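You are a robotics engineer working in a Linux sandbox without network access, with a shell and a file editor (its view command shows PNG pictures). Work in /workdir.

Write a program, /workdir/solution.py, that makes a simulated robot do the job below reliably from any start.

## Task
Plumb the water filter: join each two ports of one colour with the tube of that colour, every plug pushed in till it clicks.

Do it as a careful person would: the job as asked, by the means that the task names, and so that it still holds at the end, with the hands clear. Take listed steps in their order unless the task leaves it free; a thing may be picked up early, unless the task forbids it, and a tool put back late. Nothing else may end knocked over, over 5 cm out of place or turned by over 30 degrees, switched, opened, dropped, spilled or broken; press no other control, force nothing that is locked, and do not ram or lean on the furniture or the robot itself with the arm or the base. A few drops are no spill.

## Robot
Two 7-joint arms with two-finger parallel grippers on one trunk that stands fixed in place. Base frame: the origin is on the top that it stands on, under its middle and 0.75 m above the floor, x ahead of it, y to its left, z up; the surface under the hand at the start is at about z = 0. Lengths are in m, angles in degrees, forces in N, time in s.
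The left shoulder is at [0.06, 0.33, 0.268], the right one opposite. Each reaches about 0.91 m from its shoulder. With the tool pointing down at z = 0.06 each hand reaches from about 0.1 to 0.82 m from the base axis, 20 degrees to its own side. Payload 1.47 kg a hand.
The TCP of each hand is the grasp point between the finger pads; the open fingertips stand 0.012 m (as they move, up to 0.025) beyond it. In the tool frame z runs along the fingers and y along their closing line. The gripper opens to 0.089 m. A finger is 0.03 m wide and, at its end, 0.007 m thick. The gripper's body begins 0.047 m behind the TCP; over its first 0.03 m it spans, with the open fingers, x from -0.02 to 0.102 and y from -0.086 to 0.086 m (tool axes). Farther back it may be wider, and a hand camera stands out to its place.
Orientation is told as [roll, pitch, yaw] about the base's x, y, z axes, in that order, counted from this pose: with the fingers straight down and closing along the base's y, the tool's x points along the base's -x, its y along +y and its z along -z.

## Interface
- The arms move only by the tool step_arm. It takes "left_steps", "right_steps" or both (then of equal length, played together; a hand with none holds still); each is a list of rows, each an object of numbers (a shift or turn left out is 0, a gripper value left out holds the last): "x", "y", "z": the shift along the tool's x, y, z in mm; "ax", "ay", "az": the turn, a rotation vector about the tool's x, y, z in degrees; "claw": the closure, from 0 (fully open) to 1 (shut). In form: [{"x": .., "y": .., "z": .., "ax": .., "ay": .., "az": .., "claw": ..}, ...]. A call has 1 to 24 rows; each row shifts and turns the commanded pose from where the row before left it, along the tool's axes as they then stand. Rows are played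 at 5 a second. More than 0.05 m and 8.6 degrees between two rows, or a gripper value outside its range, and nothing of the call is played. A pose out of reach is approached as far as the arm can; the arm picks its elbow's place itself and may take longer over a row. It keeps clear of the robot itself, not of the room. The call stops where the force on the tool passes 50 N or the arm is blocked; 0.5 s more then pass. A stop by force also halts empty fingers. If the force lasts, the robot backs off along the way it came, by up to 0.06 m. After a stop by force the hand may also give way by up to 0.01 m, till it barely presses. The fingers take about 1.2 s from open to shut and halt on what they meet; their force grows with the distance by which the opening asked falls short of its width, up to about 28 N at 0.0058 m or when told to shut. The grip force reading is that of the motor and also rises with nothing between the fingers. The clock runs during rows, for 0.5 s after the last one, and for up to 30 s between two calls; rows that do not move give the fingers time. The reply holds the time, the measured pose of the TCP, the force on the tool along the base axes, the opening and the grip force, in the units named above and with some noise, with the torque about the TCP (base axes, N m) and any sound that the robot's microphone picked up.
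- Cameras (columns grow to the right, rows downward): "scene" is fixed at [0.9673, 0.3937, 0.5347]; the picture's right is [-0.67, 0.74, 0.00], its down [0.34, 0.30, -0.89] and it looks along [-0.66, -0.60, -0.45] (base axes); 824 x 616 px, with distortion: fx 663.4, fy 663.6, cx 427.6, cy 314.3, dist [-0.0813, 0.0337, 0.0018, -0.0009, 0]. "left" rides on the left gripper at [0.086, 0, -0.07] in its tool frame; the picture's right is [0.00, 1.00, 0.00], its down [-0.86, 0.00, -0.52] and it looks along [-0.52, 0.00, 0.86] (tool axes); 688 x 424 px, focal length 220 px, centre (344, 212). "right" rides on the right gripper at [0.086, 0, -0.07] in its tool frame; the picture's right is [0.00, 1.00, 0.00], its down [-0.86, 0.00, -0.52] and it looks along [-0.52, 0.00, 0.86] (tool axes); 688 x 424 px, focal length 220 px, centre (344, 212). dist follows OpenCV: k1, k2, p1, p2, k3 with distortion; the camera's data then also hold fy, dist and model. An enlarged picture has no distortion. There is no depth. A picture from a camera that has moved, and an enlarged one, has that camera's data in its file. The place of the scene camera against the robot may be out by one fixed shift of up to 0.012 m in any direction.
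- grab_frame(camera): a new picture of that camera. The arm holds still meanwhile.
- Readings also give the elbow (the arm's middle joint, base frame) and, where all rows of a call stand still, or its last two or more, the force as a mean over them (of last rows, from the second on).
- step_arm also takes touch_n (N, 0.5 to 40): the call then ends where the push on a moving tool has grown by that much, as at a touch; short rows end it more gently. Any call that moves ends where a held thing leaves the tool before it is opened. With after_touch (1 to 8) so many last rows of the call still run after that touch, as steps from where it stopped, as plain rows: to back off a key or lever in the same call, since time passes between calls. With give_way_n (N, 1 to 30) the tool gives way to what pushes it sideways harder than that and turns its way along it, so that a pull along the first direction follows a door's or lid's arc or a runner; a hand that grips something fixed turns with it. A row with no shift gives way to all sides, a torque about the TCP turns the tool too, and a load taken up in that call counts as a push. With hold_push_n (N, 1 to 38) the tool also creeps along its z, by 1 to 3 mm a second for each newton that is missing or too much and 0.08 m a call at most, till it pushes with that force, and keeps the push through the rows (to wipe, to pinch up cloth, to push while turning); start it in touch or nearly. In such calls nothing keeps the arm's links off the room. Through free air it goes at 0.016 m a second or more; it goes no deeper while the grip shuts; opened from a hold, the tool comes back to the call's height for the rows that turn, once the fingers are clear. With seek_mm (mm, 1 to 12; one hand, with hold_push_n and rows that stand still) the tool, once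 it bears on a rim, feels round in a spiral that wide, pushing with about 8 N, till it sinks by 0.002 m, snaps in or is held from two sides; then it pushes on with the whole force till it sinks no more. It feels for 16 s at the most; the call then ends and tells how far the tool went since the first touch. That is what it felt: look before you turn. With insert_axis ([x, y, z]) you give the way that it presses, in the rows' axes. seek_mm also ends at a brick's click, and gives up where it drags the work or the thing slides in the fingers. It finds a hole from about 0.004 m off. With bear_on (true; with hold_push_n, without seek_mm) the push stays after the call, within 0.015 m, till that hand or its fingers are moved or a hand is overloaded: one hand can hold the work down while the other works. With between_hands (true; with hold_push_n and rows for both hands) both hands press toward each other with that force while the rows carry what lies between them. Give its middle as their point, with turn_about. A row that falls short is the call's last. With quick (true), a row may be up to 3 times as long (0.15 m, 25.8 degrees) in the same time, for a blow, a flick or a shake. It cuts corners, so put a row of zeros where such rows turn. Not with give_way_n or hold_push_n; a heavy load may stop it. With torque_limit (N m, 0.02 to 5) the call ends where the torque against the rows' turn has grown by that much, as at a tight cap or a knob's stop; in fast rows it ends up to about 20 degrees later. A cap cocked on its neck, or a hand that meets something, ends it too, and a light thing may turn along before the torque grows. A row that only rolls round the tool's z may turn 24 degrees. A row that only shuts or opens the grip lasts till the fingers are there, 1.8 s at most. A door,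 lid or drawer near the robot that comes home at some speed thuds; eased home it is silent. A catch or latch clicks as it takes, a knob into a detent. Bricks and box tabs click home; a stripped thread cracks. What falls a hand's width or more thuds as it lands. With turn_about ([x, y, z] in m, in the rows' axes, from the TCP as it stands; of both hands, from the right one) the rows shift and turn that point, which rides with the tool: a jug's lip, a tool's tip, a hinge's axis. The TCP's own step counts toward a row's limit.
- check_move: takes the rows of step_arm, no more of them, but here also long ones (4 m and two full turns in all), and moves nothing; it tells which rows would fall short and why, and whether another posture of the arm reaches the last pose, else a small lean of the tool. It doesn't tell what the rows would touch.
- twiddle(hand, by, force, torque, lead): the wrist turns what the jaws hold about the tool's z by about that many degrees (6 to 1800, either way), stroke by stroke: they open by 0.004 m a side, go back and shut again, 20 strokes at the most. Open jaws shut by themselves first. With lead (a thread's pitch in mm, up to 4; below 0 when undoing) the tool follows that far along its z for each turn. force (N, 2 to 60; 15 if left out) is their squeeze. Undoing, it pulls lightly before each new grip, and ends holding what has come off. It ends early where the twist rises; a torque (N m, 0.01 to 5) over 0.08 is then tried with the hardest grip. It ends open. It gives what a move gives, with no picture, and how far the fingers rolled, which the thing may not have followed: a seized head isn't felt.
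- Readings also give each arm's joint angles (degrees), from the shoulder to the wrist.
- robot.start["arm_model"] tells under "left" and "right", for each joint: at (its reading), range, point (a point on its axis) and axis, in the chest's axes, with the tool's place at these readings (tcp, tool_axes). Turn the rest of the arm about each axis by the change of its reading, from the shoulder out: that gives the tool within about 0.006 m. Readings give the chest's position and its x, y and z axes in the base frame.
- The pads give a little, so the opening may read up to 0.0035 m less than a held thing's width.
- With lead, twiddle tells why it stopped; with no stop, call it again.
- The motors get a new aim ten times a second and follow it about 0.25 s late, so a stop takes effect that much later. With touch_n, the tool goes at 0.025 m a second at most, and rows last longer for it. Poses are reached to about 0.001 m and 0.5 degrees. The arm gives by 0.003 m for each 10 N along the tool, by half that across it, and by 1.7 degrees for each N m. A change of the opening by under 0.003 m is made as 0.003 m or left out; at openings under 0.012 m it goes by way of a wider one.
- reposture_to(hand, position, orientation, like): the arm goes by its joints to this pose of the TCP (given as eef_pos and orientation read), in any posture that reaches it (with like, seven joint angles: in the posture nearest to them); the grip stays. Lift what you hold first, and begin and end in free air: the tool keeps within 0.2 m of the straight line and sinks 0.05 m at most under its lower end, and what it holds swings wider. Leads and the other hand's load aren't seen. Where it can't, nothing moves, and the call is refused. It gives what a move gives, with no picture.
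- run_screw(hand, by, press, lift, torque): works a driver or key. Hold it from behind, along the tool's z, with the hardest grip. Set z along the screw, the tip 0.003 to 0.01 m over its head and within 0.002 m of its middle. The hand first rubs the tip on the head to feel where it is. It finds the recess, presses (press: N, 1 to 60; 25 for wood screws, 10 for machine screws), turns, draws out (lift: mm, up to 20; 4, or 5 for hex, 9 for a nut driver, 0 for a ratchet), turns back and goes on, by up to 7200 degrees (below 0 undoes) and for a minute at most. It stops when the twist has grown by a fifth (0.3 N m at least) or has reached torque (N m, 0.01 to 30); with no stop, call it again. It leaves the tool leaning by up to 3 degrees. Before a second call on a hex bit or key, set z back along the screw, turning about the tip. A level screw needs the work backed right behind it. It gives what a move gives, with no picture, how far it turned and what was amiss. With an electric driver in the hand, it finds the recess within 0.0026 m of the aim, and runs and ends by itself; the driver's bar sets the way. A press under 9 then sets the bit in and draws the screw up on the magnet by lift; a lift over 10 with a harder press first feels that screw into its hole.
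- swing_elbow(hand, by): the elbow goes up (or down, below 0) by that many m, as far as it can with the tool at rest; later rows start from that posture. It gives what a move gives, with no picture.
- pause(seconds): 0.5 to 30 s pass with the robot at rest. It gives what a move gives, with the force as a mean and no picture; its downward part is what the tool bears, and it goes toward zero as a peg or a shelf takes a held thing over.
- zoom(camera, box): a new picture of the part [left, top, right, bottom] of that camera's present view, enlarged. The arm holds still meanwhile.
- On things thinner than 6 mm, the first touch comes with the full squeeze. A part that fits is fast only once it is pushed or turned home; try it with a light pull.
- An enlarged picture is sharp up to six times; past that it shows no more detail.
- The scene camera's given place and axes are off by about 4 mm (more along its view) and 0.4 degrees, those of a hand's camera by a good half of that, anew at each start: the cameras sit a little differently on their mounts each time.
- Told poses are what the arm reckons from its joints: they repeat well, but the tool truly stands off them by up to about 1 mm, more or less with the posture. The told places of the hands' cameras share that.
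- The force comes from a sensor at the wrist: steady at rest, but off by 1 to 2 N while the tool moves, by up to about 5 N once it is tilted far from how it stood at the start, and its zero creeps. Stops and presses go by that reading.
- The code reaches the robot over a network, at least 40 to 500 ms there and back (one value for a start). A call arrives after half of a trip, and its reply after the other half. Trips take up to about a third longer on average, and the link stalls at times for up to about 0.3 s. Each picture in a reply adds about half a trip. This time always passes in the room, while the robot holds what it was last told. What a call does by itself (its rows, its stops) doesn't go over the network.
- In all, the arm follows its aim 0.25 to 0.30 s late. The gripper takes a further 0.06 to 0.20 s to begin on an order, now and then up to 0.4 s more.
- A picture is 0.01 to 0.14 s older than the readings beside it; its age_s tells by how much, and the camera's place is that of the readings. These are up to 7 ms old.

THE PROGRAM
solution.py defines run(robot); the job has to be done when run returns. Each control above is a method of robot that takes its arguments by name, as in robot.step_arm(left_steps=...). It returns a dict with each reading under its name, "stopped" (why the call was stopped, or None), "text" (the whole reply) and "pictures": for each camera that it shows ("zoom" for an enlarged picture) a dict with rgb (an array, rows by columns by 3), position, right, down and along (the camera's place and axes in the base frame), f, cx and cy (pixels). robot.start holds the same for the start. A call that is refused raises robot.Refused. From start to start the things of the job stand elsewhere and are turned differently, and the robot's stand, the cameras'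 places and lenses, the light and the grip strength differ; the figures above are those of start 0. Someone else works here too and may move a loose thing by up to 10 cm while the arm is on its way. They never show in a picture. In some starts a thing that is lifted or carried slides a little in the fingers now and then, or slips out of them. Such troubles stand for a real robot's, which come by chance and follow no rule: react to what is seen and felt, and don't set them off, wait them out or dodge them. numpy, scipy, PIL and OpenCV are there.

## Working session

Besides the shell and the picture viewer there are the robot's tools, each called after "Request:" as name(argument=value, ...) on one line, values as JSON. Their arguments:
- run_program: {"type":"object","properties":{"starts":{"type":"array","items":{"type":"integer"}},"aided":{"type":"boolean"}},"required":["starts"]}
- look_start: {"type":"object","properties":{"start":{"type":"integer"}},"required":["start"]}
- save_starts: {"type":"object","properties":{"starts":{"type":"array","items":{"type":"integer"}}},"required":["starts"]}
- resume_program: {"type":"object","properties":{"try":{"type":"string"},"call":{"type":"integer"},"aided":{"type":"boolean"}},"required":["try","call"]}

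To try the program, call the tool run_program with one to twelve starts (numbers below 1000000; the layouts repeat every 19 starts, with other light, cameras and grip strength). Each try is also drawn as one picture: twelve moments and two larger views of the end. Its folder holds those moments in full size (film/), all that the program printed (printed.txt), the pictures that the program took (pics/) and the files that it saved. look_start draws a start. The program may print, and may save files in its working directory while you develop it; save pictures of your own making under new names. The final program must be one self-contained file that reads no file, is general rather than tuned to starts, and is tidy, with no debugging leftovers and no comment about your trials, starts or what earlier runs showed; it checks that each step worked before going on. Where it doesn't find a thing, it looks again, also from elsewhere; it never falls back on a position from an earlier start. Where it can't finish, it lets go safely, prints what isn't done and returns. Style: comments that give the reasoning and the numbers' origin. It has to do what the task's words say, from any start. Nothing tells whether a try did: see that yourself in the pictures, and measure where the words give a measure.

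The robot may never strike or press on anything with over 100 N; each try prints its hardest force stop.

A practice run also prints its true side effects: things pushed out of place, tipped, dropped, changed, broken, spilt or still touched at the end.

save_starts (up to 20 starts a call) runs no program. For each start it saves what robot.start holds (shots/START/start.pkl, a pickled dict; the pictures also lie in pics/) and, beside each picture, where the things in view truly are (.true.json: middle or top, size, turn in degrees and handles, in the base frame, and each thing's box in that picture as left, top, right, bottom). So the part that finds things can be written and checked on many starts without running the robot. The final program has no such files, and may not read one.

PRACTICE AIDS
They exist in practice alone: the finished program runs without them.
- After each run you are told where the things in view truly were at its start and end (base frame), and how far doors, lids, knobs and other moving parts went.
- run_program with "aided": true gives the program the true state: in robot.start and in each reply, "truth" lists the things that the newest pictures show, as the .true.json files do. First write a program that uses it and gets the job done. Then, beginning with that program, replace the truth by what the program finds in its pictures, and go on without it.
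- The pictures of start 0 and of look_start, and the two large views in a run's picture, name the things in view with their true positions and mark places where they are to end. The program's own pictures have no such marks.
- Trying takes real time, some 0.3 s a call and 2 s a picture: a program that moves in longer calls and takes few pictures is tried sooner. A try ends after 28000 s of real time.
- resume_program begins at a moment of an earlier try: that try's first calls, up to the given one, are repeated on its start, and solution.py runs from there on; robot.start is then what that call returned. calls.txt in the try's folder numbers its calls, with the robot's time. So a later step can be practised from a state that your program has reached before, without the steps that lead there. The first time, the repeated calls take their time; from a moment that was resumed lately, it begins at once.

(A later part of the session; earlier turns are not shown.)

```bash
cd /workdir; for s in 100 110; do echo == $s; sed -n 1,110p runs/029_start$s/log.txt | cut -c1-220; cat runs/029_start$s/printed.txt | tail -8; done
```

```text
== 100
   posture left [ 10.7 -29.   -2.  136.5  -2.2  62.6   5.7] [-34.  349.9 550. ]
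   posture right [  0.6 -34.6  16.3 139.3   6.7  64.6  16.5] [ -65.  -316.9  537.9]
   upright right [  0.6 -34.6  16.3 139.3   6.7  64.6  16.5] [ -65.  -316.9  537.9] None
oyygorbgrpbp
left fix [0.00067, 0.00018, 0.00049, -0.00259, -0.00446, -0.00023] bal [0.976, 0.99, 1.065]
cal [12, 6, 7, 7] rms um 168.0 [295.9  48.9  41.4] -4.6
right fix [0.00336, 0.00107, 0.00048, -0.0006, 0.00057, -0.00044] bal [0.985, 0.985, 1.057]
cal [12, 7, 6, 7] rms um 127.0 [297.4  48.4  41.3] -4.6
   posture left [  4.4 -18.7 -26.4 126.1  -4.4  61.9 -24.1] [ 11.9 356.9 560.9]
   posture right [ -2.7 -37.9 -11.3 141.8  -6.2  65.8  -5.4] [ -80.  -334.1  531.1]
bench [ 765. -450.] next table z 25.4
   posture left [ 14.9 -24.4   5.2 132.9  -0.4  61.9  15.4] [-12.1 344.1 555.9]
   posture right [  9.1 -22.5  21.9 129.6   2.8  63.5  33.5] [ -10.  -320.9  557. ]
   filter [297.   48.7  40.7] -4.5 [10, 10] rms um 494 
   posture left [  2.6 -18.6 -24.9 126.3  -3.8  61.9 -24.8] [ 13.1 353.9 560.9]
   posture right [ -2.4 -37.9 -11.2 141.8  -6.4  65.9  -5.2] [ -80.  -334.1  531. ]
t=58 call 39 survey
      red 652 under  | r d96 s-164 a9 q0.95 c0.00/0.00 r0.0 -1 | r d86 s-105 a9 q0.96 c0.00/0.00 r0.0 +1
      orange 811 under  | o d135 s-39 a14 q0.98 c0.00/0.00 r0.0 -1 | o d117 s19 a14 q0.97 c0.00/0.00 r0.0 +1
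      yellow 1041 under  | y d93 s204 a9 q0.98 c0.00/0.00 r0.0 -1 | y d82 s263 a9 q0.98 c0.00/0.00 r0.0 +1
      green 577 under  | g d117 s-223 a-11 q0.95 c0.00/0.00 r0.0 +1 | g d105 s-282 a-11 q0.96 c0.00/0.00 r0.0 -1
      blue 777 under  | b d70 s166 a-1 q0.99 c0.00/0.00 r0.0 +1 | b d68 s106 a-1 q0.97 c0.00/0.00 r0.0 -1
      purple 709 under  | p d102 s401 a29 q0.97 c0.00/0.00 r0.0 +1 | p d130 s349 a29 q0.97 c0.00/0.00 r0.0 -1
## scramble r d96 s-164 a9 q0.95 to 88.5 -153.5 -15.6
   score 96.3
   close r d97 s-163 a10 q0.00 z 6.0 pitch 0.1
   down True [0.4 0.4 1.9] z 26.4 [ 0.1 -0.3  0.3]
   gap 14.7 held [-5.3  0.  20.8] [ 0.  -0.1  0.2]
   laid z 26.4
   posture left [ 13.4 -24.5   6.6 133.    0.3  61.8  14.9] [-14.  341.1 556. ]
   posture right [ 13.5 -22.   18.3 129.5   1.1  63.6  35.3] [  -6.1 -328.8  558.1]
   filter [296.9  48.9  40.9] -4.4 [10, 10] rms um 522 
   posture left [  1.1 -18.3 -23.8 126.1  -3.2  62.  -25.5] [ 14.  351.9 561.1]
   posture right [  1.  -38.4 -14.1 141.8  -8.5  66.2  -3.4] [ -82.  -344.9  528.8]
t=107 call 66 survey
      red 660 under  | r d82 s-152 a-16 q0.94 c0.00/0.00 r0.0 -1 | r d107 s-84 a-26 q0.97 c0.00/0.00 r0.0 +1
      orange 824 under  | o d135 s-40 a14 q0.99 c0.00/0.00 r0.0 -1 | o d116 s19 a14 q0.98 c0.00/0.00 r0.0 +1
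      yellow 1043 under  | y d92 s204 a9 q0.98 c0.01/0.00 r0.0 -1 | y d83 s263 a9 q0.98 c0.00/0.00 r0.0 +1
      green 593 under  | g d118 s-224 a-11 q0.96 c0.00/0.00 r0.0 +1 | g d106 s-283 a-11 q0.96 c0.00/0.00 r0.0 -1
      blue 777 under  | b d69 s166 a-1 q0.98 c0.00/0.00 r0.0 +1 | b d69 s108 a-1 q0.97 c0.00/0.00 r0.0 -1
      purple 705 under  | p d100 s400 a29 q0.97 c0.00/0.00 r0.0 +1 | p d130 s348 a29 q0.97 c0.00/0.00 r0.0 -1
## scramble p d100 s400 a29 q0.97 to 223.5 360.0 25.5
   score 98.0
   close p d101 s401 a30 q0.00 z 6.5 pitch 1.3
   down True [0.1 0.1 0.9] z 26.0 [-0.1  0.   0.5]
   gap 15.2 held [-5.3  0.  20. ] [0.  0.1 0.6]
   laid z 26.2
   posture left [ 15.5 -24.7   4.8 133.3  -1.   61.8  15.9] [-12.7 345.9 556. ]
   posture right [ 12.1 -22.1  19.4 129.6   1.6  63.5  34.7] [  -7.  -325.9  558.2]
   filter [296.8  48.8  40.5] -4.5 [10, 10] rms um 444 
   posture left [  3.3 -18.7 -25.4 126.1  -4.2  61.8 -24.3] [ 12.1 355.1 561. ]
   posture right [  0.  -38.5 -13.  141.9  -7.7  66.2  -3.9] [ -81.9 -341.8  528.9]
t=158 call 94 survey
      red 671 under  | r d108 s-85 a-26 q0.97 c0.00/0.00 r0.0 +1 | r d81 s-151 a-16 q0.93 c0.00/0.00 r0.0 -1
      orange 793 under  | o d134 s-39 a14 q0.98 c0.00/0.00 r0.0 -1 | o d118 s18 a14 q0.99 c0.00/0.00 r0.0 +1
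      yellow 1036 under  | y d93 s204 a9 q0.99 c0.00/0.00 r0.0 -1 | y d82 s264 a9 q0.98 c0.00/0.00 r0.0 +1
      green 591 under  | g d117 s-223 a-11 q0.94 c0.00/0.00 r0.0 +1 | g d105 s-282 a-11 q0.97 c0.00/0.00 r0.0 -1
      blue 764 under  | b d70 s167 a-1 q0.99 c0.00/0.00 r0.0 +1 | b d69 s106 a-1 q0.98 c0.00/0.00 r0.0 -1
      purple 0 under  | 
## scramble b d70 s167 a-1 q0.99 to 115.1 175.9 25.8
   score 98.3
   close b d70 s167 a-1 q0.00 z 6.5 pitch 0.3
   down True [-0.8 -0.3  1.2] z 26.1 [0.3 0.2 0.6]
   gap 14.7 held [-4.1 -0.  20. ] [0.4 0.1 0.5]
   laid z 26.3
   posture left [ 14.5 -24.8   5.7 133.2  -0.5  61.6  15.6] [-13.9 343.9 555.9]
   posture right [ 11.  -22.3  20.4 129.6   2.1  63.4  34.2] [  -8.1 -324.8  557.9]
   filter [297.1  48.7  40.9] -4.4 [10, 10] rms um 534 
   posture left [  2.4 -18.9 -24.8 126.7  -3.9  61.3 -24.7] [ 11.1 353.8 561. ]
   posture right [ -0.9 -38.  -12.3 141.8  -7.1  65.9  -4.5] [ -80.  -339.   531.2]
t=208 call 121 survey
      red 673 under  | r d108 s-84 a-26 q0.98 c0.00/0.00 r0.0 +1 | r d83 s-152 a-16 q0.94 c0.00/0.00 r0.0 -1
      orange 808 under  | o d134 s-40 a14 q0.99 c0.00/0.00 r0.0 -1 | o d116 s18 a14 q0.97 c0.00/0.00 r0.0 +1
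      yellow 980 under b | y d93 s205 a9 q0.98 c0.00/0.00 r0.0 -1 | y d83 s263 a9 q0.97 c0.03/0.00 r0.0 +1
      green 588 under  | g d118 s-224 a-11 q0.95 c0.00/0.00 r0.0 +1 | g d106 s-283 a-11 q0.98 c0.00/0.00 r0.0 -1
      blue 825 under  | b d146 s113 a34 q0.99 c0.00/0.00 r0.0 -1 | b d111 s175 a29 q0.97 c0.00/0.00 r0.0 +1
      purple 0 under  | 
## scramble o d134 s-40 a14 q0.99 to 76.4 27.1 0.8
   score 95.5
   close o d135 s-39 a16 q0.00 z 8.3 pitch 0.0
   down True [ 0.1 -0.1 -0.4] z 26.4 [-0.6  0.1  0.5]
   gap 15.2 held [-5.1 -0.  18.4] [-0.3  0.1  0.2]
   laid z 26.3
## scrambled 139
   posture left [ 13.1 -24.9   6.9 133.5   0.1  61.4  15. ] [-15. 341. 556.]
   posture right [ 21.1 -21.1  11.6 129.6  -1.9  63.3  37.4] [   2.9 -341.   559.8]
   filter [296.7  48.9  40.6] -4.5 [10, 10] rms um 477 
   posture left [  1.1 -18.6 -23.8 126.4  -3.3  61.5 -25.3] [ 12.9 351.8 561. ]
   posture right [  8.5 -39.8 -19.7 141.6 -12.9  67.1   0.5] [ -85.  -370.   525.1]
   upright right [ -0.8 -38.2 -12.7 141.9  -7.3  66.   -4.7] [ -81.  -340.1  530.1] None
t=259 call 149 survey
      red 671 under  | r d82 s-152 a-16 q0.94 c0.00/0.00 r0.0 -1 | r d107 s-84 a-26 q0.97 c0.00/0.00 r0.0 +1
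      orange 803 under  | o d76 s96 a-6 q0.97 c0.00/0.00 r0.0 +1 | o d69 s27 a-1 q0.99 c0.00/0.00 r0.0 -1
      yellow 984 under b | y d93 s204 a9 q0.98 c0.00/0.00 r0.0 -1 | y d83 s263 a9 q0.98 c0.01/0.00 r0.0 +1
      green 592 under  | g d117 s-224 a-11 q0.96 c0.00/0.00 r0.0 +1 | g d106 s-283 a-11 q0.94 c0.00/0.00 r0.0 -1
      blue 823 under  | b d147 s114 a34 q0.99 c0.00/0.20 r0.0 -1 | b d112 s175 a29 q0.97 c0.00/0.00 r0.0 +1
      purple 0 under  | 
   order r5 g3 o0 y1 b10
>> b d112 s175 a29 q0.97 left cost 0.05 to [ 85.  399.4]
   score 93.2
   close b d111 s174 a27 q0.00 z 8.2 pitch 3.3
   down False [ 0.5 -0.1 -1.5] z 25.5 [ 0.3 -0.4  2.2]
   gap 14.7 held [-5.6 -0.  17.3] [0.2 0.4 3.1]
   high [0.6 0.1 0.1] 14.7
   laid z 26.3
   posture left [ 21.4 -24.4  -0.5 132.8  -3.2  62.3  17.9] [ -8.1 356.8 556.9]
   posture right [ 10.4 -22.7  20.9 130.    2.4  63.2  33.9] [ -10.  -324.1  557. ]
   filter [297.   48.8  40.9] -4.5 [10, 10] rms um 494 
   posture left [  9.1 -19.5 -30.6 126.2  -6.3  62.1 -22.8] [  9.  364.9 558.9]
   posture right [ -1.3 -38.2 -12.  141.9  -6.9  65.7  -4.7] [ -81.2 -338.1  530.1]
!! a tube is not seen
!! a tube is not seen
!! a tube is not seen
!! a tube is not seen
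!! a tube is not seen
Not done: port 12 from the robot's right (purple) has no plug that is surely home.
joined 10 [0, 1, 2, 3, 4, 5, 6, 7, 8, 10] t 1286.1 elbows [-68, -102] wide 365

== 110
   posture left [  4.6 -31.4  25.6 135.2   8.8  65.   28.5] [-54.1 315.9 543. ]
   posture right [ 18.7 -36.4 -20.7 139.6 -12.6  65.2   1.1] [ -60.9 -390.9  532.9]
   upright right [ 10.6 -34.9 -14.3 139.7  -7.8  64.3  -3.2] [ -61.  -366.1  536.9] None
oyygorbgrpbp
left fix [-0.00125, -0.00049, 0.00368, 0.0014, 6e-05, 0.0022] bal [0.948, 0.999, 1.102]
cal [12, 6, 5, 7] rms um 105.4 [ 269.4 -123.4   40.9] 3.8
right fix [-0.00053, -0.00179, 0.00452, 0.00071, 0.00258, 0.00012] bal [0.988, 0.985, 1.049]
cal [12, 7, 6, 8] rms um 235.7 [ 269.3 -122.9   41.2] 3.8
   posture left [ -3.9 -44.7   1.3 146.4   0.4  68.4   0.9] [-108.1  317.   513. ]
   posture right [ 12.8 -20.6 -44.  123.5  -9.6  63.9 -30.5] [   1.8 -380.9  556. ]
bench [ 720. -495.] next table z 26.6
   posture left [  2.5 -19.8  37.8 124.4   5.6  64.1  41.2] [ -0.9 301.  558. ]
   posture right [ 22.6 -34.9 -10.2 140.1  -8.2  65.   12.8] [ -52.  -387.2  538.1]
   filter [ 270.  -122.4   41.8] 3.7 [10, 10] rms um 410 
   posture left [ -3.  -44.7   0.3 146.6   0.1  68.    1.1] [-108.   321.1  512.8]
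   posture right [ 18.  -23.  -47.9 123.7 -12.8  64.2 -27.8] [  -6.  -392.3  551. ]
t=75 call 39 survey
      red 782 under  | r d58 s-133 a1 q0.97 c0.00/0.00 r0.0 +1 | r d56 s-193 a1 q0.98 c0.00/0.00 r0.0 -1
      orange 905 under  | o d136 s-96 a-4 q0.98 c0.00/0.00 r0.0 -1 | o d144 s-36 a-9 q0.98 c0.00/0.00 r0.0 +1
      yellow 907 under p | y d135 s189 a6 q0.99 c0.00/0.00 r0.0 -1 | y d129 s247 a6 q0.99 c0.00/0.00 r0.0 +1
      green 678 under  | g d87 s-266 a-19 q0.98 c0.00/0.00 r0.0 +1 | g d69 s-323 a-19 q0.95 c0.00/0.00 r0.0 -1
      blue 770 under  | b d106 s91 a26 q0.97 c0.00/0.00 r0.0 +1 | b d131 s37 a21 q0.99 c0.00/0.00 r0.0 -1
      purple 513 under  | p d232 s203 a-9 q0.99 c0.00/0.05 r0.0 -1 | p d242 s264 a-9 q0.98 c0.20/0.06 r0.0 +1
## scramble y d135 s189 a6 q0.99 to 194.5 173.3 11.3
   score 93.1
   close y d135 s189 a8 q0.00 z 6.4 pitch 2.0
   down True [-0.5 -0.   0.7] z 25.8 [-0.1  0.1  0.5]
   gap 14.8 held [-4.5 -0.  19.7] [-0.   0.1  0.2]
   laid z 26.3
   posture left [ 14.1 -17.3  27.9 124.5   0.9  63.7  45. ] [ 12.  317.2 562. ]
   posture right [ 22.4 -35.  -10.  140.2  -8.1  64.9  12.7] [ -53.  -385.9  538.1]
   filter [ 270.  -122.5   41.5] 3.7 [10, 10] rms um 346 
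   posture left [  5.2 -45.5  -5.8 146.6  -5.3  68.7   6.2] [-111.   351.1  511. ]
   posture right [ 17.9 -22.7 -47.9 123.6 -12.5  64.  -28.1] [  -5.  -392.   551.9]
t=136 call 67 survey
      red 786 under  | r d59 s-133 a-4 q0.98 c0.00/0.00 r0.0 +1 | r d57 s-193 a1 q0.99 c0.00/0.00 r0.0 -1
      orange 887 under  | o d136 s-96 a-4 q0.97 c0.00/0.00 r0.0 -1 | o d143 s-37 a-4 q0.98 c0.00/0.00 r0.0 +1
      yellow 929 under  | y d191 s172 a11 q0.98 c0.00/0.00 r0.0 -1 | y d181 s215 a16 q0.99 c0.00/0.00 r0.0 +1
      green 682 under  | g d70 s-325 a-19 q0.96 c0.00/0.00 r0.0 -1 | g d87 s-268 a-19 q0.98 c0.00/0.00 r0.0 +1
      blue 769 under  | b d107 s91 a26 q0.98 c0.00/0.00 r0.0 +1 | b d130 s36 a26 q0.98 c0.00/0.00 r0.0 -1
      purple 516 under y | p d241 s263 a-19 q0.99 c0.00/0.00 r0.0 +1 | p d225 s212 a-19 q0.70 c0.15/0.38 r0.0 -1
## scramble r d59 s-133 a-4 q0.98 to 238.5 -135.3 59.1
   score 95.5
   close r d59 s-134 a-2 q0.00 z 6.3 pitch -0.3
   down True [-0.4  0.   2.1] z 26.8 [-0.3  0.1  0.9]
   gap 14.8 held [-4.7  0.  20.9] [0.1 0.1 0.3]
   laid z 28.1
   posture left [ 13.1 -17.3  28.7 124.2   1.4  64.1  44.4] [ 12.1 314.9 560.9]
   posture right [ 25.9 -35.6 -12.3 140.3 -10.3  65.1  15.5] [ -51.  -396.2  536. ]
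   filter [ 269.8 -122.7   41.6] 3.6 [10, 10] rms um 523 
   posture left [  4.3 -44.6  -5.2 146.2  -4.6  68.6   5.4] [-108.   347.1  513. ]
   posture right [ 21.7 -25.4 -50.6 123.9 -15.8  64.8 -25.2] [ -13.9 -403.   547.2]
t=199 call 94 survey
      red 678 under  | r d305 s-169 a71 q0.99 c0.00/0.00 r0.0 -1 | r d236 s-139 a61 q0.98 c0.05/0.00 r0.0 +1
      orange 897 under r | o d135 s-94 a-4 q0.98 c0.00/0.00 r0.0 -1 | o d143 s-37 a-9 q0.97 c0.03/0.00 r0.0 +1
      yellow 936 under  | y d189 s171 a11 q0.99 c0.00/0.00 r0.0 -1 | y d183 s216 a16 q0.98 c0.00/0.00 r0.0 +1
      green 678 under  | g d71 s-324 a-19 q0.96 c0.00/0.00 r0.0 -1 | g d89 s-267 a-19 q0.97 c0.00/0.00 r0.0 +1
      blue 755 under  | b d107 s92 a26 q0.96 c0.00/0.00 r0.0 +1 | b d130 s37 a26 q0.96 c0.00/0.00 r0.0 -1
      purple 512 under y | p d241 s264 a-19 q0.98 c0.00/0.00 r0.0 +1 | p d227 s211 a-19 q0.70 c0.12/0.36 r0.0 -1
## scramble g d71 s-324 a-19 q0.96 to 204.2 -360.0 -21.9
   score 93.1
   close g d69 s-324 a-17 q0.00 z 5.9 pitch 0.0
   down True [-0.1 -0.6  2.5] z 26.9 [-0.1 -0.1  1. ]
   gap 14.8 held [-4.8 -0.  21.4] [0.2 0.1 0.4]
   laid z 27.2
   posture left [ 12.3 -17.3  29.4 124.1   1.6  64.1  44.2] [ 12.1 314.  561.1]
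   posture right [ 30.2 -36.2 -16.1 140.1 -12.8  65.7  17.2] [ -47.1 -409.1  533.9]
   upright right [ 14.5 -34.7  -3.7 140.5  -3.9  64.4   9.2] [ -59.1 -364.   539.1] None
   filter [ 270.  -122.7   41.5] 3.7 [10, 10] rms um 472 
   posture left [  3.6 -44.8  -4.7 146.4  -4.2  68.4   4.9] [-109.1  345.3  513. ]
   posture right [  5.9 -18.8 -38.3 123.9  -6.2  63.  -33. ] [   8.2 -367.8  559.1]
t=259 call 122 survey
      red 686 under  | r d304 s-169 a71 q0.99 c0.00/0.00 r0.0 -1 | r d236 s-139 a61 q0.98 c0.03/0.00 r0.0 +1
      orange 888 under r | o d135 s-94 a-4 q0.97 c0.00/0.00 r0.0 -1 | o d145 s-37 a-9 q0.97 c0.00/0.00 r0.0 +1
      yellow 944 under  | y d189 s171 a11 q0.98 c0.00/0.00 r0.0 -1 | y d182 s216 a16 q0.98 c0.00/0.00 r0.0 +1
      green 570 under  | g d200 s-359 a-24 q0.97 c0.00/0.00 r0.0 -1 | g d230 s-297 a-29 q0.98 c0.00/0.00 r0.0 +1
      blue 762 under  | b d108 s92 a26 q0.97 c0.00/0.00 r0.0 +1 | b d130 s36 a26 q0.97 c0.00/0.00 r0.0 -1
      purple 519 under y | p d239 s264 a-19 q0.99 c0.00/0.00 r0.0 +1 | p d227 s211 a-19 q0.70 c0.12/0.39 r0.0 -1
## scramble o d135 s-94 a-4 q0.97 to 169.7 -103.7 -24.4
   score 93.3
   close o d136 s-96 a-7 q0.00 z 6.7 pitch -0.2
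   down True [0.7 0.1 1.7] z 26.8 [-0.1 -0.2  0.6]
   gap 14.8 held [-5.6  0.  20.6] [0.  0.  0.3]
   laid z 26.9
## scrambled 140
   posture left [ 11.4 -17.5  30.4 124.2   1.8  64.   44.1] [ 11.  313.  560.9]
   posture right [ 16.3 -34.8  -5.1 140.6  -4.8  64.2   9.7] [ -58.  -368.9  539. ]
   filter [ 270.1 -122.6   41.7] 3.7 [10, 10] rms um 445 
   posture left [  3.1 -44.7  -4.4 146.3  -3.9  68.3   4.5] [-109.   342.9  513. ]
   posture right [  9.3 -20.  -41.1 124.1  -8.   63.  -31.8] [   3.  -374.2  557.1]
t=319 call 149 survey
      red 0 under  | 
      orange 857 under  | o d163 s-100 a-24 q0.99 c0.00/0.00 r0.0 -1 | o d201 s-40 a-34 q0.99 c0.00/0.00 r0.0 +1
      yellow 926 under  | y d188 s171 a11 q0.99 c0.00/0.00 r0.0 -1 | y d181 s215 a16 q0.98 c0.00/0.00 r0.0 +1
      green 576 under  | g d199 s-358 a-24 q0.97 c0.00/0.00 r0.0 -1 | g d229 s-298 a-29 q0.98 c0.00/0.00 r0.0 +1
      blue 763 under  | b d107 s92 a26 q0.97 c0.00/0.00 r0.0 +1 | b d130 s36 a26 q0.97 c0.00/0.00 r0.0 -1
      purple 507 under y | p d241 s264 a-19 q0.99 c0.00/0.00 r0.0 +1 | p d227 s210 a-19 q0.69 c0.11/0.35 r0.0 -1
   order y1 p11 b6 o4 g3
>> y d188 s171 a11 q0.99 right cost -0.34 to 1
   score 96.0
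   close y d187 s171 a10 q0.00 z 6.8 pitch 3.2
   down True [-0.3 -0.3  0.5] z 26.1 [-0.1 -0.1  0.7]
   gap 14.8 held [-4.6 -0.  19.4] [ 0.1 -0.1  0.3]
   landing 50.0 -161.0 crowd 0.0
   high [ 0.2  0.1 -0.4] 14.0
   filter [ 269.7 -123.    41.2] 3.6 [5] rms um 21 
   steady z 91.9 force 19.8 elbow [175.  227.8 523.1]
   filter [ 270.3 -123.6   40.9] 3.5 [4] rms um 30 
   in hand [-33.7   0.7  19.8] tip moved [ 0.  -0.7  1.6] match 86 gap 14.0 pitch 0.1 -2.0 lean 4.0
   push -1.4:0 1.0:-0 1.3:3 3.7:2 5.2:5 7.5:3 9.0:5 9.4:7 9.9:10 10.5:12 11.4:15 15.2:10* side [10.  -1.8  1. ] 
!! a tube is not seen
!! a tube is not seen
!! a tube is not seen
!! a tube is not seen
!! a tube is not seen
Not done: port 9 from the robot's right (red) has no plug that is surely home.
joined 10 [0, 1, 2, 3, 4, 6, 7, 9, 10, 11] t 1477.0 elbows [-122, -97] wide 356
```

```bash
cd /workdir; cat dev/q4_job.py
```

```text
# ---------------------------------------------------------------------------------------------------------------------
# The job

PATIENCE = 20  # rounds without a new click before giving up: enough to lay every tube aside three times
OPEN_GAP = 0.022  # 4 mm of room on either side of a plug's body; wider fingers would land on its neighbours
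FINGERTIP = 0.0245  # how far the fingertips stand beyond the TCP at such openings
GRIP_BACK = 0.005  # gripped this far behind its middle, a plug goes home with the fingers 4 mm clear of the face
LEAN = 4.0  # the wrist leans away from the filter by this much, to clear its top edge
LOW_Z = 0.105  # the TCP's height at which the fingertips pass 0.03 m over the joined plugs
HIGH_Z = 0.34  # and that at which a tube, hanging from one plug, clears the others
HIGH_REACH, LOW_REACH = 0.6, 0.69  # how far from its shoulder an upright hand works at that height, and on the bench
# Openings that show a good hold, allowing for the pads' give: on a plug's body, and on its stem or the tube.
PLUG_GAP, TUBE_GAP = (0.011, 0.0162), (0.0038, 0.0075)
STIFFNESS = 4000  # of an arm in contact, in N/m: it gives 3 mm for 10 N along the tool and half that across it
# Parts of a hand camera's view: the bench from a lookout, six ports, a plug under the hand, and the stem in the hand.
WIDE_BOX, PORTS_BOX = (120, 5, 568, 281), (194, 44, 494, 229)
CLOSE_BOX, HELD_BOX = (229, 130, 459, 272), (263, 222, 425, 322)
# Corners of the nearly shut fingers, the gripper's body and the camera, in the tool's axes.
HAND = np.array([(x, side * y, z) for side in (-1, 1) for x, y, z in (
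    (-0.015, 0.02, 0.025), (0.015, 0.02, 0.025), (-0.02, 0.035, -0.02), (0.02, 0.035, -0.02), (-0.02, 0.065, -0.047),
    (0.102, 0.065, -0.047), (-0.04, 0.065, -0.1), (0.04, 0.065, -0.1), (-0.04, 0.03, -0.083), (0.12, 0.03, -0.08))])


class Retry(Exception):
    """A step did not work; the job goes on with a new survey."""


def log(*a):  #dev
    print(*[np.round(x, 1) if isinstance(x, (np.ndarray, float, np.floating)) else x for x in a], flush=True)  #dev
#dev
#dev
class Job:
    """What is known of the bench, and the steps of the work."""

    def __init__(self, robot):
        self.robot, self.rig = robot, Rig(robot)
        self.arms, self.state = self.rig.arms, self.rig.state
        self.filter = self.colours = None
        self.bench = self.seam = None  # the two ends of the room for laying tubes, and the wooden top's edge in it
        self.tubes, self.plans, self.order = [], [], []  # of the last survey
        self.held = None  # the plug in the hand as (colour, tip, back), in the tool's axes
        self.held_gap = None  # the range of openings that shows that it is still there
        self.joined, self.unsure = set(), set()  # ports with a plug in, and those where it may not be home
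        self.rechecks = []  # a joined port for each time that its plug looked wrong and was pushed again
        self.failures, self.rests = [], []  # grips that did not work, and (colour, along) of each laying aside
        self.setbacks, self.prepared, self.finished = 0, False, False

    def other(self, arm):
        return self.arms[arm is self.arms[0]]

    @property
    def wall(self):
        """How far along the filter the wall stands, at the bench's left end. Until it is seen it is taken as near."""
        return 0.64 if self.bench is None else self.filter.local(self.bench[1])[1]

    def tell(self, p):  #dev
        d, s = self.filter.local(p.middle)  #dev
        return f"{COLOURS[p.colour][0]} d{d*1000:.0f} s{s*1000:.0f} a{wrap(p.angle - self.filter.angle):.0f} q{p.score:.2f}"  #dev
#dev
    # -- Seeing -------------------------------------------------------------------------------------------------------

    def lookout(self, arm, along=0.46):
        """A pose from which the camera looks down on the bench, and where an idle hand waits. After each setback
        the spot is another, so that what was hidden or in a glare is seen from elsewhere."""
        out, aside = ((0.0, 0.0), (0.04, 0.04), (-0.02, 0.08))[self.setbacks % 3]
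        along = min(arm.side * (along + aside), self.wall - 0.18)
        return self.filter.place(0.12 + out, along, 0.29), self.filter.angle, -10.0

    def look_down(self, along):
        self.rig.move({arm: [self.lookout(arm, along)] for arm in self.arms})
        for arm in self.arms:
            arm.set_upright()
        return [arm.look(WIDE_BOX) for arm in self.arms]

    def search_filter(self):
        """Looks for the row of ports with the hands' cameras, from farther and farther ahead."""
        for ahead in (0.4, 0.48, 0.56):
            self.rig.move({arm: [(np.array([ahead, arm.side * 0.2, 0.3]), 0.0, 0.0)] for arm in self.arms})
            unit = match_filter([arm.look() for arm in self.arms])
            if unit:
                return unit
        raise Retry("the filter is not seen")

    def prepare(self):
        """Finds what needs finding only once: the ports' colours, the cameras' errors and the bench's ends."""
        scene = View(self.robot.grab_frame(camera="scene")["pictures"]["scene"])
        self.filter = match_filter([scene]) or self.search_filter()
        views = self.look_down(0.25)
        for arm, view in zip(self.arms, views):
            arm.balance = view.balance  # kept, since close views show too little wood
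        self.colours = read_colours(views + [scene], self.filter)
        self.filter = match_filter(views, self.colours) or self.search_filter()
        log("".join(COLOURS[c][0] for c in self.colours))
        for arm in self.arms:
            self.calibrate(arm)
        self.measure_bench()
        self.prepared = True

    def calibrate(self, arm):
        """A camera sits some 2 mm off its told place, which is more than a port forgives. Four unlike views of the
        ports give that error together with the filter's pose."""
        unit, idle, sights = self.filter, self.other(arm), []
        middle = np.clip(arm.side * 0.12, *(arm.shoulder[1] - unit.middle[1] + np.array([-0.25, 0.25])))
        for out, along, z, turn, lean in ((0.2, 0, 0.2, 0, 22), (0.13, -0.08, 0.1, -35, 15),
                                          (0.13, 0.08, 0.1, 35, 15), (0.06, 0, 0.095, 0, 10)):
            pose = unit.place(out, middle + along, z), unit.angle + turn, lean
            self.rig.move({arm: [pose], idle: [self.lookout(idle)]})
            view = arm.look()
            seen = see_ports(view, unit, self.colours)
            if seen:
                sights.append((view, seen))
        if len(sights) < 2:
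            raise Retry("the ports are not seen from close by")

        def residuals(p):
            errors = [p[4:7] / 0.01, p[7:] / 0.017, [(p[3] - PORT_Z) / 0.003]]  # weak priors: 10 mm, 1 degree, 3 mm
            for view, seen in sights:
                view.correct(p[4:])
                errors.append(disc_errors(view, Filter(*p[:4]), seen))
            return np.concatenate(errors)

        fit = least_squares(residuals, [*unit.middle[:2], unit.angle, PORT_Z, *np.zeros(6)], loss="soft_l1",
                            f_scale=0.5, x_scale=[0.001, 0.001, 0.1] + [0.001] * 7)
        self.filter, arm.fix = Filter(*fit.x[:4]), fit.x[4:]
        print(arm.name, "fix", np.round(arm.fix, 5).tolist(), "bal", np.round(arm.balance.astype(float), 3).tolist())  #dev
        log("cal", [len(s) for _, s in sights], "rms um", fit.fun[7:].std() * 1000, self.filter.middle * 1000, self.filter.angle)
        arm.move(arm.shifted(UP * 0.1))

    def locate_filter(self, views):
        """The filter stands loose, so its pose is taken afresh from the discs in these views: first where it was
        last seen, then anywhere. False if it isn't found."""
        for search in (False, True):
            unit = match_filter(views, self.colours) if search else self.filter
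            if unit is None:
                break
            sights = [(view, seen) for view in views if (seen := see_ports(view, unit, self.colours))]
            if sum(len(seen) for _, seen in sights) < 2:
                continue

            def residuals(p):
                priors = [(p[3] - PORT_Z) / 0.003, (p[2] - unit.angle) / 3]
                return np.concatenate([disc_errors(view, Filter(*p), seen) for view, seen in sights] + [priors])

            fit = least_squares(residuals, [*unit.middle[:2], unit.angle, PORT_Z], loss="soft_l1", f_scale=0.5,
                                x_scale=[0.001, 0.001, 0.1, 0.001])
            log("   filter", fit.x[[0, 1, 3]] * 1000, round(fit.x[2], 2), [len(s) for _, s in sights], "rms um", int(fit.fun[:-2].std() * 1000), "searched" * bool(search))
            if abs(fit.x[3] - PORT_Z) < 0.008:  # ports at another height would be something else
                self.filter = Filter(*fit.x)
                return True
        log("   filter not seen")
        return False

    def measure_bench(self):
        """How far tubes may be laid along the filter, each way: as far as the wooden top goes, and on to the next
        table if a touch finds that level. At the wood's edge the excess of red over blue falls by 0.25 or more of
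        their sum within 40 mm; sheen and shade change it by 0.03 at most."""
        unit, steps, ends = self.filter, np.arange(HALF_LENGTH, 0.82, 0.005), []
        for arm, view in zip(self.arms, self.look_down(0.46)):
            points = [[unit.place(out, arm.side * step, 0.0) for out in np.arange(0, 0.25, 0.01)] for step in steps]
            red, _, blue = (view.sample(np.array(points)) * view.balance).transpose(2, 0, 1)
            warmth = np.quantile((red - blue) / (red + blue + 1), 0.8, axis=1)
            fall = np.convolve(warmth, np.repeat([-0.25, 0.25], 4), "valid")
            ends.append(arm.side * steps[fall.argmax() + 4 if fall.max() > 0.1 else -1])
        self.bench = np.array([unit.place(0.1, end, 0.0) for end in sorted(ends)])
        self.seam, arm = self.bench[0].copy(), self.arms[1]
        spot = self.seam - unit.along * 0.1
        arm.grip(OPEN_GAP)
        arm.move((spot + UP * 0.2, unit.angle, 0.0), (spot + UP * 0.06, unit.angle, 0.0))
        if arm.feel(-UP * 0.045, 3.0, creep=0.02) and abs(arm.position[2] - FINGERTIP) < 0.005:
            self.bench[0] -= unit.along * 0.27  # a tube then lies within 0.07 m of the spot that was felt
        log("bench", np.array(ends) * 1000, "next table z", arm.position[2] * 1000)
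        self.withdraw()

    def table_plan(self, views, height, low, high):
        """A plan of what lies on the table. The filter is blanked, and so is the plug of a half-joined tube that
        sits in it. Joined tubes hang in the air and are drawn from their own height."""
        plan = Plan(views, height, low, high, raised=[tube.colour for tube in self.tubes if not tube.open])
        out, along = self.filter.local(plan.points)
        plan.layers[:, (out < 0.003) & (np.abs(along) < HALF_LENGTH + 0.01)] = 0
        for view in views:
            share = (view.origin[2] - PORT_Z) / (view.origin[2] - height)
            out, along = self.filter.local(view.origin + (plan.points - view.origin) * share)
            for port in self.joined:
                if self.tubes[self.colours[port]].open:
                    body = (out < BODY + 0.004) & (np.abs(along - port_along(port)) < BODY_R + 0.004)
                    plan.layers[self.colours[port], body] = 0
        return plan

    def survey(self):
        """Four pictures from above, each covering 0.3 m of the bench, give the filter, the tubes and their plugs."""
        views = self.look_down(0.16)
        self.locate_filter(views)
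        views += self.look_down(0.46)
        self.unsure -= self.joined
        for port in self.joined:
            if not any(plug_in_port(view, self.filter, port, self.colours[port]) for view in views):
                log("!! not seated", port)
                self.unsure.add(port)
        self.tubes = [Tube(colour, [port for port in range(PORTS) if self.colours[port] == colour], self.joined)
                      for colour in range(WHITE)]
        self.plans = [self.table_plan([view], REST_Z, view.origin - [0.3, 0.31, 0], view.origin + [0.17, 0.31, 0])
                      for view in views]
        self.trace_tubes(views)
        self.assign_plugs(views)
        log(f"t={self.state['clock']:.0f} call {getattr(self.robot, 'calls', 0)} survey")
        for tube in self.tubes:  #dev
            if tube.open: log("     ", COLOURS[tube.colour], len(tube.cells), "under", "".join(COLOURS[t.colour][0] for t in tube.under), "|", " | ".join(self.tell(p) + f" c{p.clutter:.2f}/{p.stem_clutter:.2f} r{p.roofed:.1f} {p.side:+.0f}" for p in tube.plugs))  #dev

    def trace_tubes(self, views):
        """Each tube's cells and what it lies under. Every spot is taken from the view that is most nearly over it."""
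        sides = np.array([view.origin[1] for view in views])
        for index, plan in enumerate(self.plans):
            own = np.abs(plan.points[..., 1:2] - sides).argmin(-1) == index
            own &= self.filter.local(plan.points)[0] < 0.34  # no tube reaches farther out than its length
            for upper, lower in crossings(plan.solid, own):
                if self.tubes[upper].open:
                    self.tubes[lower].under.add(self.tubes[upper])
            for tube, mask in zip(self.tubes, plan.solid):
                points = plan.points[::2, ::2][(own & (mask > 0))[::2, ::2]]
                tube.cells = np.r_[tube.cells, self.filter.flat(points)]

    def assign_plugs(self, views):
        """Gives each tube its best-seen free plugs, no more of them than it has open ports."""
        found = []
        for view, plan in zip(views, self.plans):
            for tube in self.tubes:
                for plug in find_plugs(plan, tube.colour) if tube.open else []:
                    plug.clutter, plug.stem_clutter = clutter(plan, plug), stem_clutter(plan, plug)
                    found.append((plug.score - 0.5 * abs(plug.middle[1] - view.origin[1]), plug))
        for _, plug in sorted(found, key=lambda entry: -entry[0]):
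            tube = self.tubes[plug.colour]
            new = all(np.linalg.norm(plug.middle - other.middle) > 0.011 for other in tube.plugs)
            if new and plug.score > 0.65 and len(tube.plugs) < len(tube.open) and len(tube.cells):
                tube.plugs.append(plug)
        arcs = self.obstacles(tube for tube in self.tubes if not tube.open)
        for tube in self.tubes:
            for plug, mate in zip(tube.plugs, tube.plugs[::-1]):
                plug.roofed = crowding(arcs, footprint(self.filter.flat(plug.middle), plug.angle - self.filter.angle))
                # The side is judged 0.08 m up the legs of the U, since the plugs themselves may lie crossed.
                rest = self.filter.place(*tube.cells.mean(0), 0.0) if mate is plug else mate.middle + 0.08 * mate.back
                plug.side = np.copysign(1, np.cross(plug.back + mate.back, plug.middle + 0.08 * plug.back - rest)[2])
< truncated lines 244-575 >
...t.angle, 0.0), (spot, unit.angle, 0.0))
        rest = arm.force[2]
        if not arm.feel(-UP * 0.03, 3.0, creep=0.018):
            raise Retry("the filter's top was not felt")
        force = arm.force[2] - rest
        for _ in range(5):
            if force > 18:
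                break
            force = arm.lean_on(-UP * min((22 - force) / STIFFNESS, 0.004))[2] - rest
        log("   steady z", arm.position[2] * 1000, "force", force, "elbow", arm.read("elbow") * 1000)

    def push(self, arm, port):
        """Pushes the stem in by 2 mm steps, giving way sideways; True at the click. 11 N within the first 4 mm
        mean that the tip is on the face. Deeper, the push may grow to 28 N, where the plug slides in the fingers.
        A stem that went in without a click leaves its port in doubt."""
        self.unsure.add(port)
        out = self.filter.out
        rest, force = arm.lean_on(np.zeros(3)), np.zeros(3)
        trace = []  #dev
        for _ in range(25):
            sideways = np.clip((force - out * (force @ out)) / STIFFNESS, -0.001, 0.001)
            force = arm.lean_on(sideways - out * 0.002) - rest
            depth = -self.filter.local(self.held_plug(arm).tip)[0]
            clicked = depth > 0.008 and ("snap" in self.state["text"] or "click" in self.state["text"])
            trace.append(f"{depth*1000:.1f}:{force @ out:.0f}" + "*" * bool(clicked))  #dev
            if clicked or force @ out > (11 if depth < 0.004 else 28) or depth > STEM + 0.007:
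                break
        log("   push", " ".join(trace), "side", force, "" if clicked else "FAILED")
        log("   offset", np.array([self.filter.out, self.filter.along, UP]) @ (self.held_plug(arm).tip - self.filter.port(port)) * 1000)
        if clicked:
            self.joined.add(port)
        if clicked or depth < 0.004:
            self.unsure.remove(port)
        arm.relax()
        return clicked

    def insert(self, arm, port):
        """Brings the held plug before its port, looks at both once more, and pushes it home. A tip that misses
        rests on the face, where it is seen better; it is aimed again from there."""
        self.hover(arm, self.facing(port, 0.012))
        self.check_hold(arm)
        self.steady(self.other(arm), port)
        for _ in range(2):
            position, angle, lean = self.facing(port, 0.012)
            above = position * [1, 1, 0] + UP * arm.aim[2]
            arm.move((above, angle, lean), (position + UP * 0.005, angle, lean), step=0.02)
            self.locate_filter([arm.look()])
            for on_face in (False, True):
                self.measure_held(arm, on_face)
                if on_face:
                    arm.move(arm.shifted(self.filter.out * 0.004))
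                arm.move(self.facing(port, 0.003), within=0.0008)
                if self.push(arm, port):
                    return
                if port in self.unsure:
                    raise Retry("the stem went in, but no click was heard")
        raise Retry("the stem did not find the port")

    def take_back(self, arm):
        """Lifts a plug that did not go in, and lets the other hand leave the filter."""
        arm.relax()
        self.lift(arm)
        idle = self.other(arm)
        if idle.aim[2] < 0.2:
            idle.move(idle.shifted(UP * 0.05), idle.shifted(UP * 0.18 + self.filter.out * 0.1), self.lookout(idle))

    def join(self, arm, tube, port):
        """Plugs in the held plug. If that fails it is laid down, to be taken afresh."""
        loose, way, obstacles = len(tube.open) == 2, np.sign(tube.mate(port) - port), self.others(tube)
        if loose:
            # The trailing plug follows the hand's last way to the port by an eighth, which is allowed for.
            out, along = landings(port, tube.mate(port), obstacles)[0][1]
            log("   landing", out * 1000, along * 1000, "crowd", landings(port, tube.mate(port), obstacles)[0][0] * 100)
            self.carry(arm, (max(out, 0.06), port_along(port) + (along - way * TRAIL - port_along(port)) / 0.88))
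        try:
            self.insert(arm, port)
            log("   HOME", port)
        except Retry:
            if port not in self.unsure:
                self.take_back(arm)
                if loose:
                    spots = [(0.065, along - way * gap) for gap in np.arange(0.05, 0.14, 0.01)]
                    self.lay_down(arm, min(spots, key=lambda spot: crowding(obstacles, footprint(spot))))
                else:
                    self.set_aside(arm, tube, self.waiting_places(tube)[0][1])
            raise

    def recheck(self, port):
        """Feels for a plug in a port that is in doubt and, with this fresh grip, pushes it as far as it goes.
        The grip is placed for a plug that stands 5 mm out; if there is none, the port is open again."""
        self.unsure.remove(port)
        if port in self.joined:
            self.rechecks.append(port)
        arms = [arm for arm in self.arms if self.serves(arm, port)] or self.arms
        arm = min(arms, key=lambda arm: np.linalg.norm(self.filter.port(port) - arm.shoulder))
        log(">> recheck", port, arm.name)

        def plug():
            middle = self.filter.port(port) + self.filter.out * (BODY / 2 + 0.005)
            return Plug(self.colours[port], middle, self.filter.angle)

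        arm.grip(OPEN_GAP)
        self.hover(arm, self.grasp_pose(plug(), self.filter.angle))
        self.steady(self.other(arm), port)
        self.grasp(arm, plug(), self.grasp_pose(plug(), self.filter.angle))
        self.joined.discard(port)
        self.check_hold(arm)
        self.push(arm, port)
        self.joined.add(port)

    # -- One round ----------------------------------------------------------------------------------------------------

    def move_tube(self, tube, port):
        """Takes the tube by a plug, to `port` if that can be done and else to a resting place.
        False if no plug can be taken."""
        options = []
        for plug in tube.plugs:
            for arm in self.arms:
                if self.difficulty(plug) < 1 and self.covers(arm, plug.middle, LOW_REACH + 0.04):
                    cost = self.difficulty(plug) + 0.1 * np.linalg.norm(plug.middle - arm.shoulder)
                    if port == tube.port_for(plug) and self.serves(arm, port):
                        extra, spot = -0.4, None
                    elif len(tube.open) == 1:
                        extra, spot = 1.0, self.waiting_places(tube)[0][1]
                    else:
                        extra, spot = self.resting_place(arm, tube, plug.side)
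                    options.append((cost + extra, plug, arm, spot))
        for _, plug, arm, spot in sorted(options, key=lambda option: option[0]):
            angle = self.approach(arm, plug, 0, self.grasp_pose)
            if angle is not None:
                log(">>", self.tell(plug), arm.name, f"cost {_:.2f}", "to", port if spot is None else np.array(spot) * 1000)
                self.pick(arm, plug, angle)
                if spot is None:
                    self.join(arm, tube, port)
                else:
                    self.set_aside(arm, tube, spot)
                return True
        return False

    def uncross(self, tube):
        """Plugs that lie hooked in a V leave room only at their stems. The upper one lifts free; which that is
        doesn't show, so they take turns. False if no stem can be taken."""
        turn = (-1) ** sum(colour == tube.colour for colour, _ in self.rests)
        for plug in sorted(tube.plugs, key=lambda plug: turn * plug.side):
            if len(tube.open) < 2 or plug.stem_clutter > 0.1 or plug.score < 0.8 or self.failed(plug) > 1:
                continue
            arms = [arm for arm in self.arms if self.covers(arm, plug.middle, LOW_REACH)]
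            for arm in sorted(arms, key=lambda arm: self.resting_place(arm, tube, plug.side)[0]):
                angle = self.approach(arm, plug, 0, self.stem_pose)
                if angle is not None:
                    out, along = self.resting_place(arm, tube, plug.side)[1]
                    log(">> stem", self.tell(plug), arm.name, "to", out * 1000, along * 1000)
                    self.failures.append(plug)
                    seen = self.inspect(arm, plug, angle)
                    log("   close", self.tell(seen), "z", seen.middle[2] * 1000, "pitch", seen.pitch)
                    self.pinch(arm, self.stem_pose(seen, angle + wrap(seen.angle - plug.angle)), 0.0135)
                    self.lift(arm)
                    self.set_aside(arm, tube, (max(out, 0.085), along))
                    return True
        return False

    def take_stretch(self, tube, near):
        """Closes the fingers on the tube itself, near that point; gives the arm and the piece that it holds."""
        plan = min(self.plans, key=lambda plan: abs(plan.points[..., 1].mean() - near[1]))
        stretch = find_stretch(plan, tube.colour, near, [other.middle for other in self.failures])
        if stretch is None:
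            raise Retry(f"the {COLOURS[tube.colour]} tube is not seen")
        self.failures.append(stretch)
        stretch.angle += 180 * (stretch.back @ (stretch.middle - near) < 0)
        arms = sorted(self.arms, key=lambda arm: np.linalg.norm(stretch.middle - arm.shoulder))
        ways = ((arm, self.approach(arm, stretch, turn, self.grasp_pose)) for turn in (0, 180) for arm in arms
                if self.covers(arm, stretch.middle, LOW_REACH + 0.04))
        arm, angle = next((way for way in ways if way[1] is not None), (None, None))
        if arm is None:
            raise Retry("that piece of the tube can't be reached")
        log(">> tug", self.tell(stretch), arm.name)
        # Its height is that of the plane on which the two close views agree best.
        views = self.close_views(arm, stretch, angle)
        plans = (self.table_plan(views, height, stretch.middle - 0.04, stretch.middle + 0.04)
                 for height in np.arange(TUBE_R, 0.045, 0.004))
        pieces = filter(None, (find_stretch(plan, tube.colour, stretch.middle) for plan in plans))
        seen = max(pieces, key=lambda piece: piece.score, default=None)
        if seen is None:
            raise Retry("the tube is no longer where it was seen")
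        log("   close", self.tell(seen), "z", seen.middle[2] * 1000)
        height = max(seen.middle[2] - 0.012, 0.0) + FINGERTIP + 0.001
        self.pinch(arm, (seen.middle * [1, 1, 0] + UP * height, angle + wrap(2 * (seen.angle - angle)) / 2, 0.0), 0.016)
        self.failures.pop()
        return arm, seen

    def drag(self, arm, tube, piece, behind):
        """Pulls the free plug of a half-joined tube, held `behind` m behind it, along the table to a waiting place.
        From anywhere else the tube would spring back. The pull stays well under the 9 N that a latch holds."""
        unit, obstacles, options = self.filter, self.others(tube), []
        for cost, (out, along) in self.waiting_places(tube):
            skew = splay(along - tube.anchor)
            goal = np.array([out + 0.01, along]) + behind * heading(skew)[:2]
            way = np.linspace(unit.flat(piece.middle), goal, 6)[2:]
            options.append((cost + crowding(obstacles, way), along, skew, goal))
        _, along, skew, goal = min(options, key=lambda option: option[0])
        self.rests.append((tube.colour, along))
        turn = np.clip(wrap(2 * (unit.angle + skew - piece.angle)) / 2, -30, 30)
        log("   shift to", along * 1000, goal * 1000, "turn", turn, "cost", _ * 100)
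        arm.move(arm.shifted(UP * 0.004))
        self.rig.play({arm: arm.plan([(unit.place(*goal, arm.aim[2]), arm.angle + turn, 0.0)], 0.004)}, touch_n=5.0)
        arm.feel(UP * (FINGERTIP + 0.001 - arm.aim[2]), 3.0, creep=0.003)
        arm.grip(OPEN_GAP)

    def tug(self, tube):
        """Moves a tube by the tube itself when the fingers can't get at a plug."""
        if not len(tube.cells):
            raise Retry(f"the {COLOURS[tube.colour]} tube is not seen")
        plug = min(tube.plugs, key=self.difficulty, default=None)
        near = plug.middle if plug else self.filter.place(*tube.free_end(), 0.0)
        arm, piece = self.take_stretch(tube, near)
        behind = np.linalg.norm((piece.middle - near)[:2])
        if len(tube.open) == 2:
            out, along = self.resting_place(arm, tube, plug.side if plug else 1)[1]
            self.lift(arm)
            log("   shift to", out * 1000, along * 1000)
            self.set_aside(arm, tube, (min(out + behind, 0.18), along))
        else:
            self.drag(arm, tube, piece, min(behind, 0.1))

    def advance(self):
        """Hands clear, a fresh survey, and one plug or tube handled."""
        self.withdraw()
        if not self.prepared:
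            self.prepare()
        self.survey()
        if len(self.joined) == PORTS:
            self.look_over()
        # Each further push may shift the filter by 0.012 m, so a plug that still looks wrong after two is left.
        doubtful = [port for port in self.unsure if port not in self.joined or self.rechecks.count(port) < 2]
        if doubtful:
            self.recheck(min(doubtful))
        elif len(self.joined) < PORTS:
            tube, port = self.next_tube()
            if not (self.move_tube(tube, port) or self.uncross(tube)):
                self.tug(tube)
        else:
            self.finished = True
            self.rig.move({arm: [self.lookout(arm)] for arm in self.arms})

    def attempt(self, step):
        """Whatever breaks off a step, be it a picture that makes no sense, the hands must still end empty and clear."""
        try:
            step()
        except Exception as trouble:
            if not isinstance(trouble, (Retry, Blocked)): import traceback, sys; traceback.print_exc(file=sys.stdout); log("!! CRASH")  #dev
            log("!!", trouble)
            print(f"Setback at {self.state['clock']:.0f} s: {trouble}")
            self.setbacks += 1
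            return False
        return True

    def plumb(self):
        idle = most = 0
        while idle < PATIENCE and not self.finished:
            self.attempt(self.advance)
            idle = 0 if len(self.joined) > most else idle + 1
            most = max(most, len(self.joined))
        if not any(self.attempt(self.withdraw) for _ in range(3)):
            print("Not done: the hands are not clear.")
        missing = sorted(set(range(PORTS)) - (self.joined - self.unsure))
        for port in missing:
            colour = "" if self.colours is None else f" ({COLOURS[self.colours[port]]})"
            print(f"Not done: port {port + 1} from the robot's right{colour} has no plug that is surely home.")
        if not missing:
            print(f"All {PORTS} plugs are in.")
        log("joined", len(self.joined), sorted(self.joined), "t", self.state["clock"], "elbows", [int(1000 * a.back) for a in self.arms], "wide", int(1000 * self.rig.wide))


def run(robot):
    Job(robot).plumb()
```

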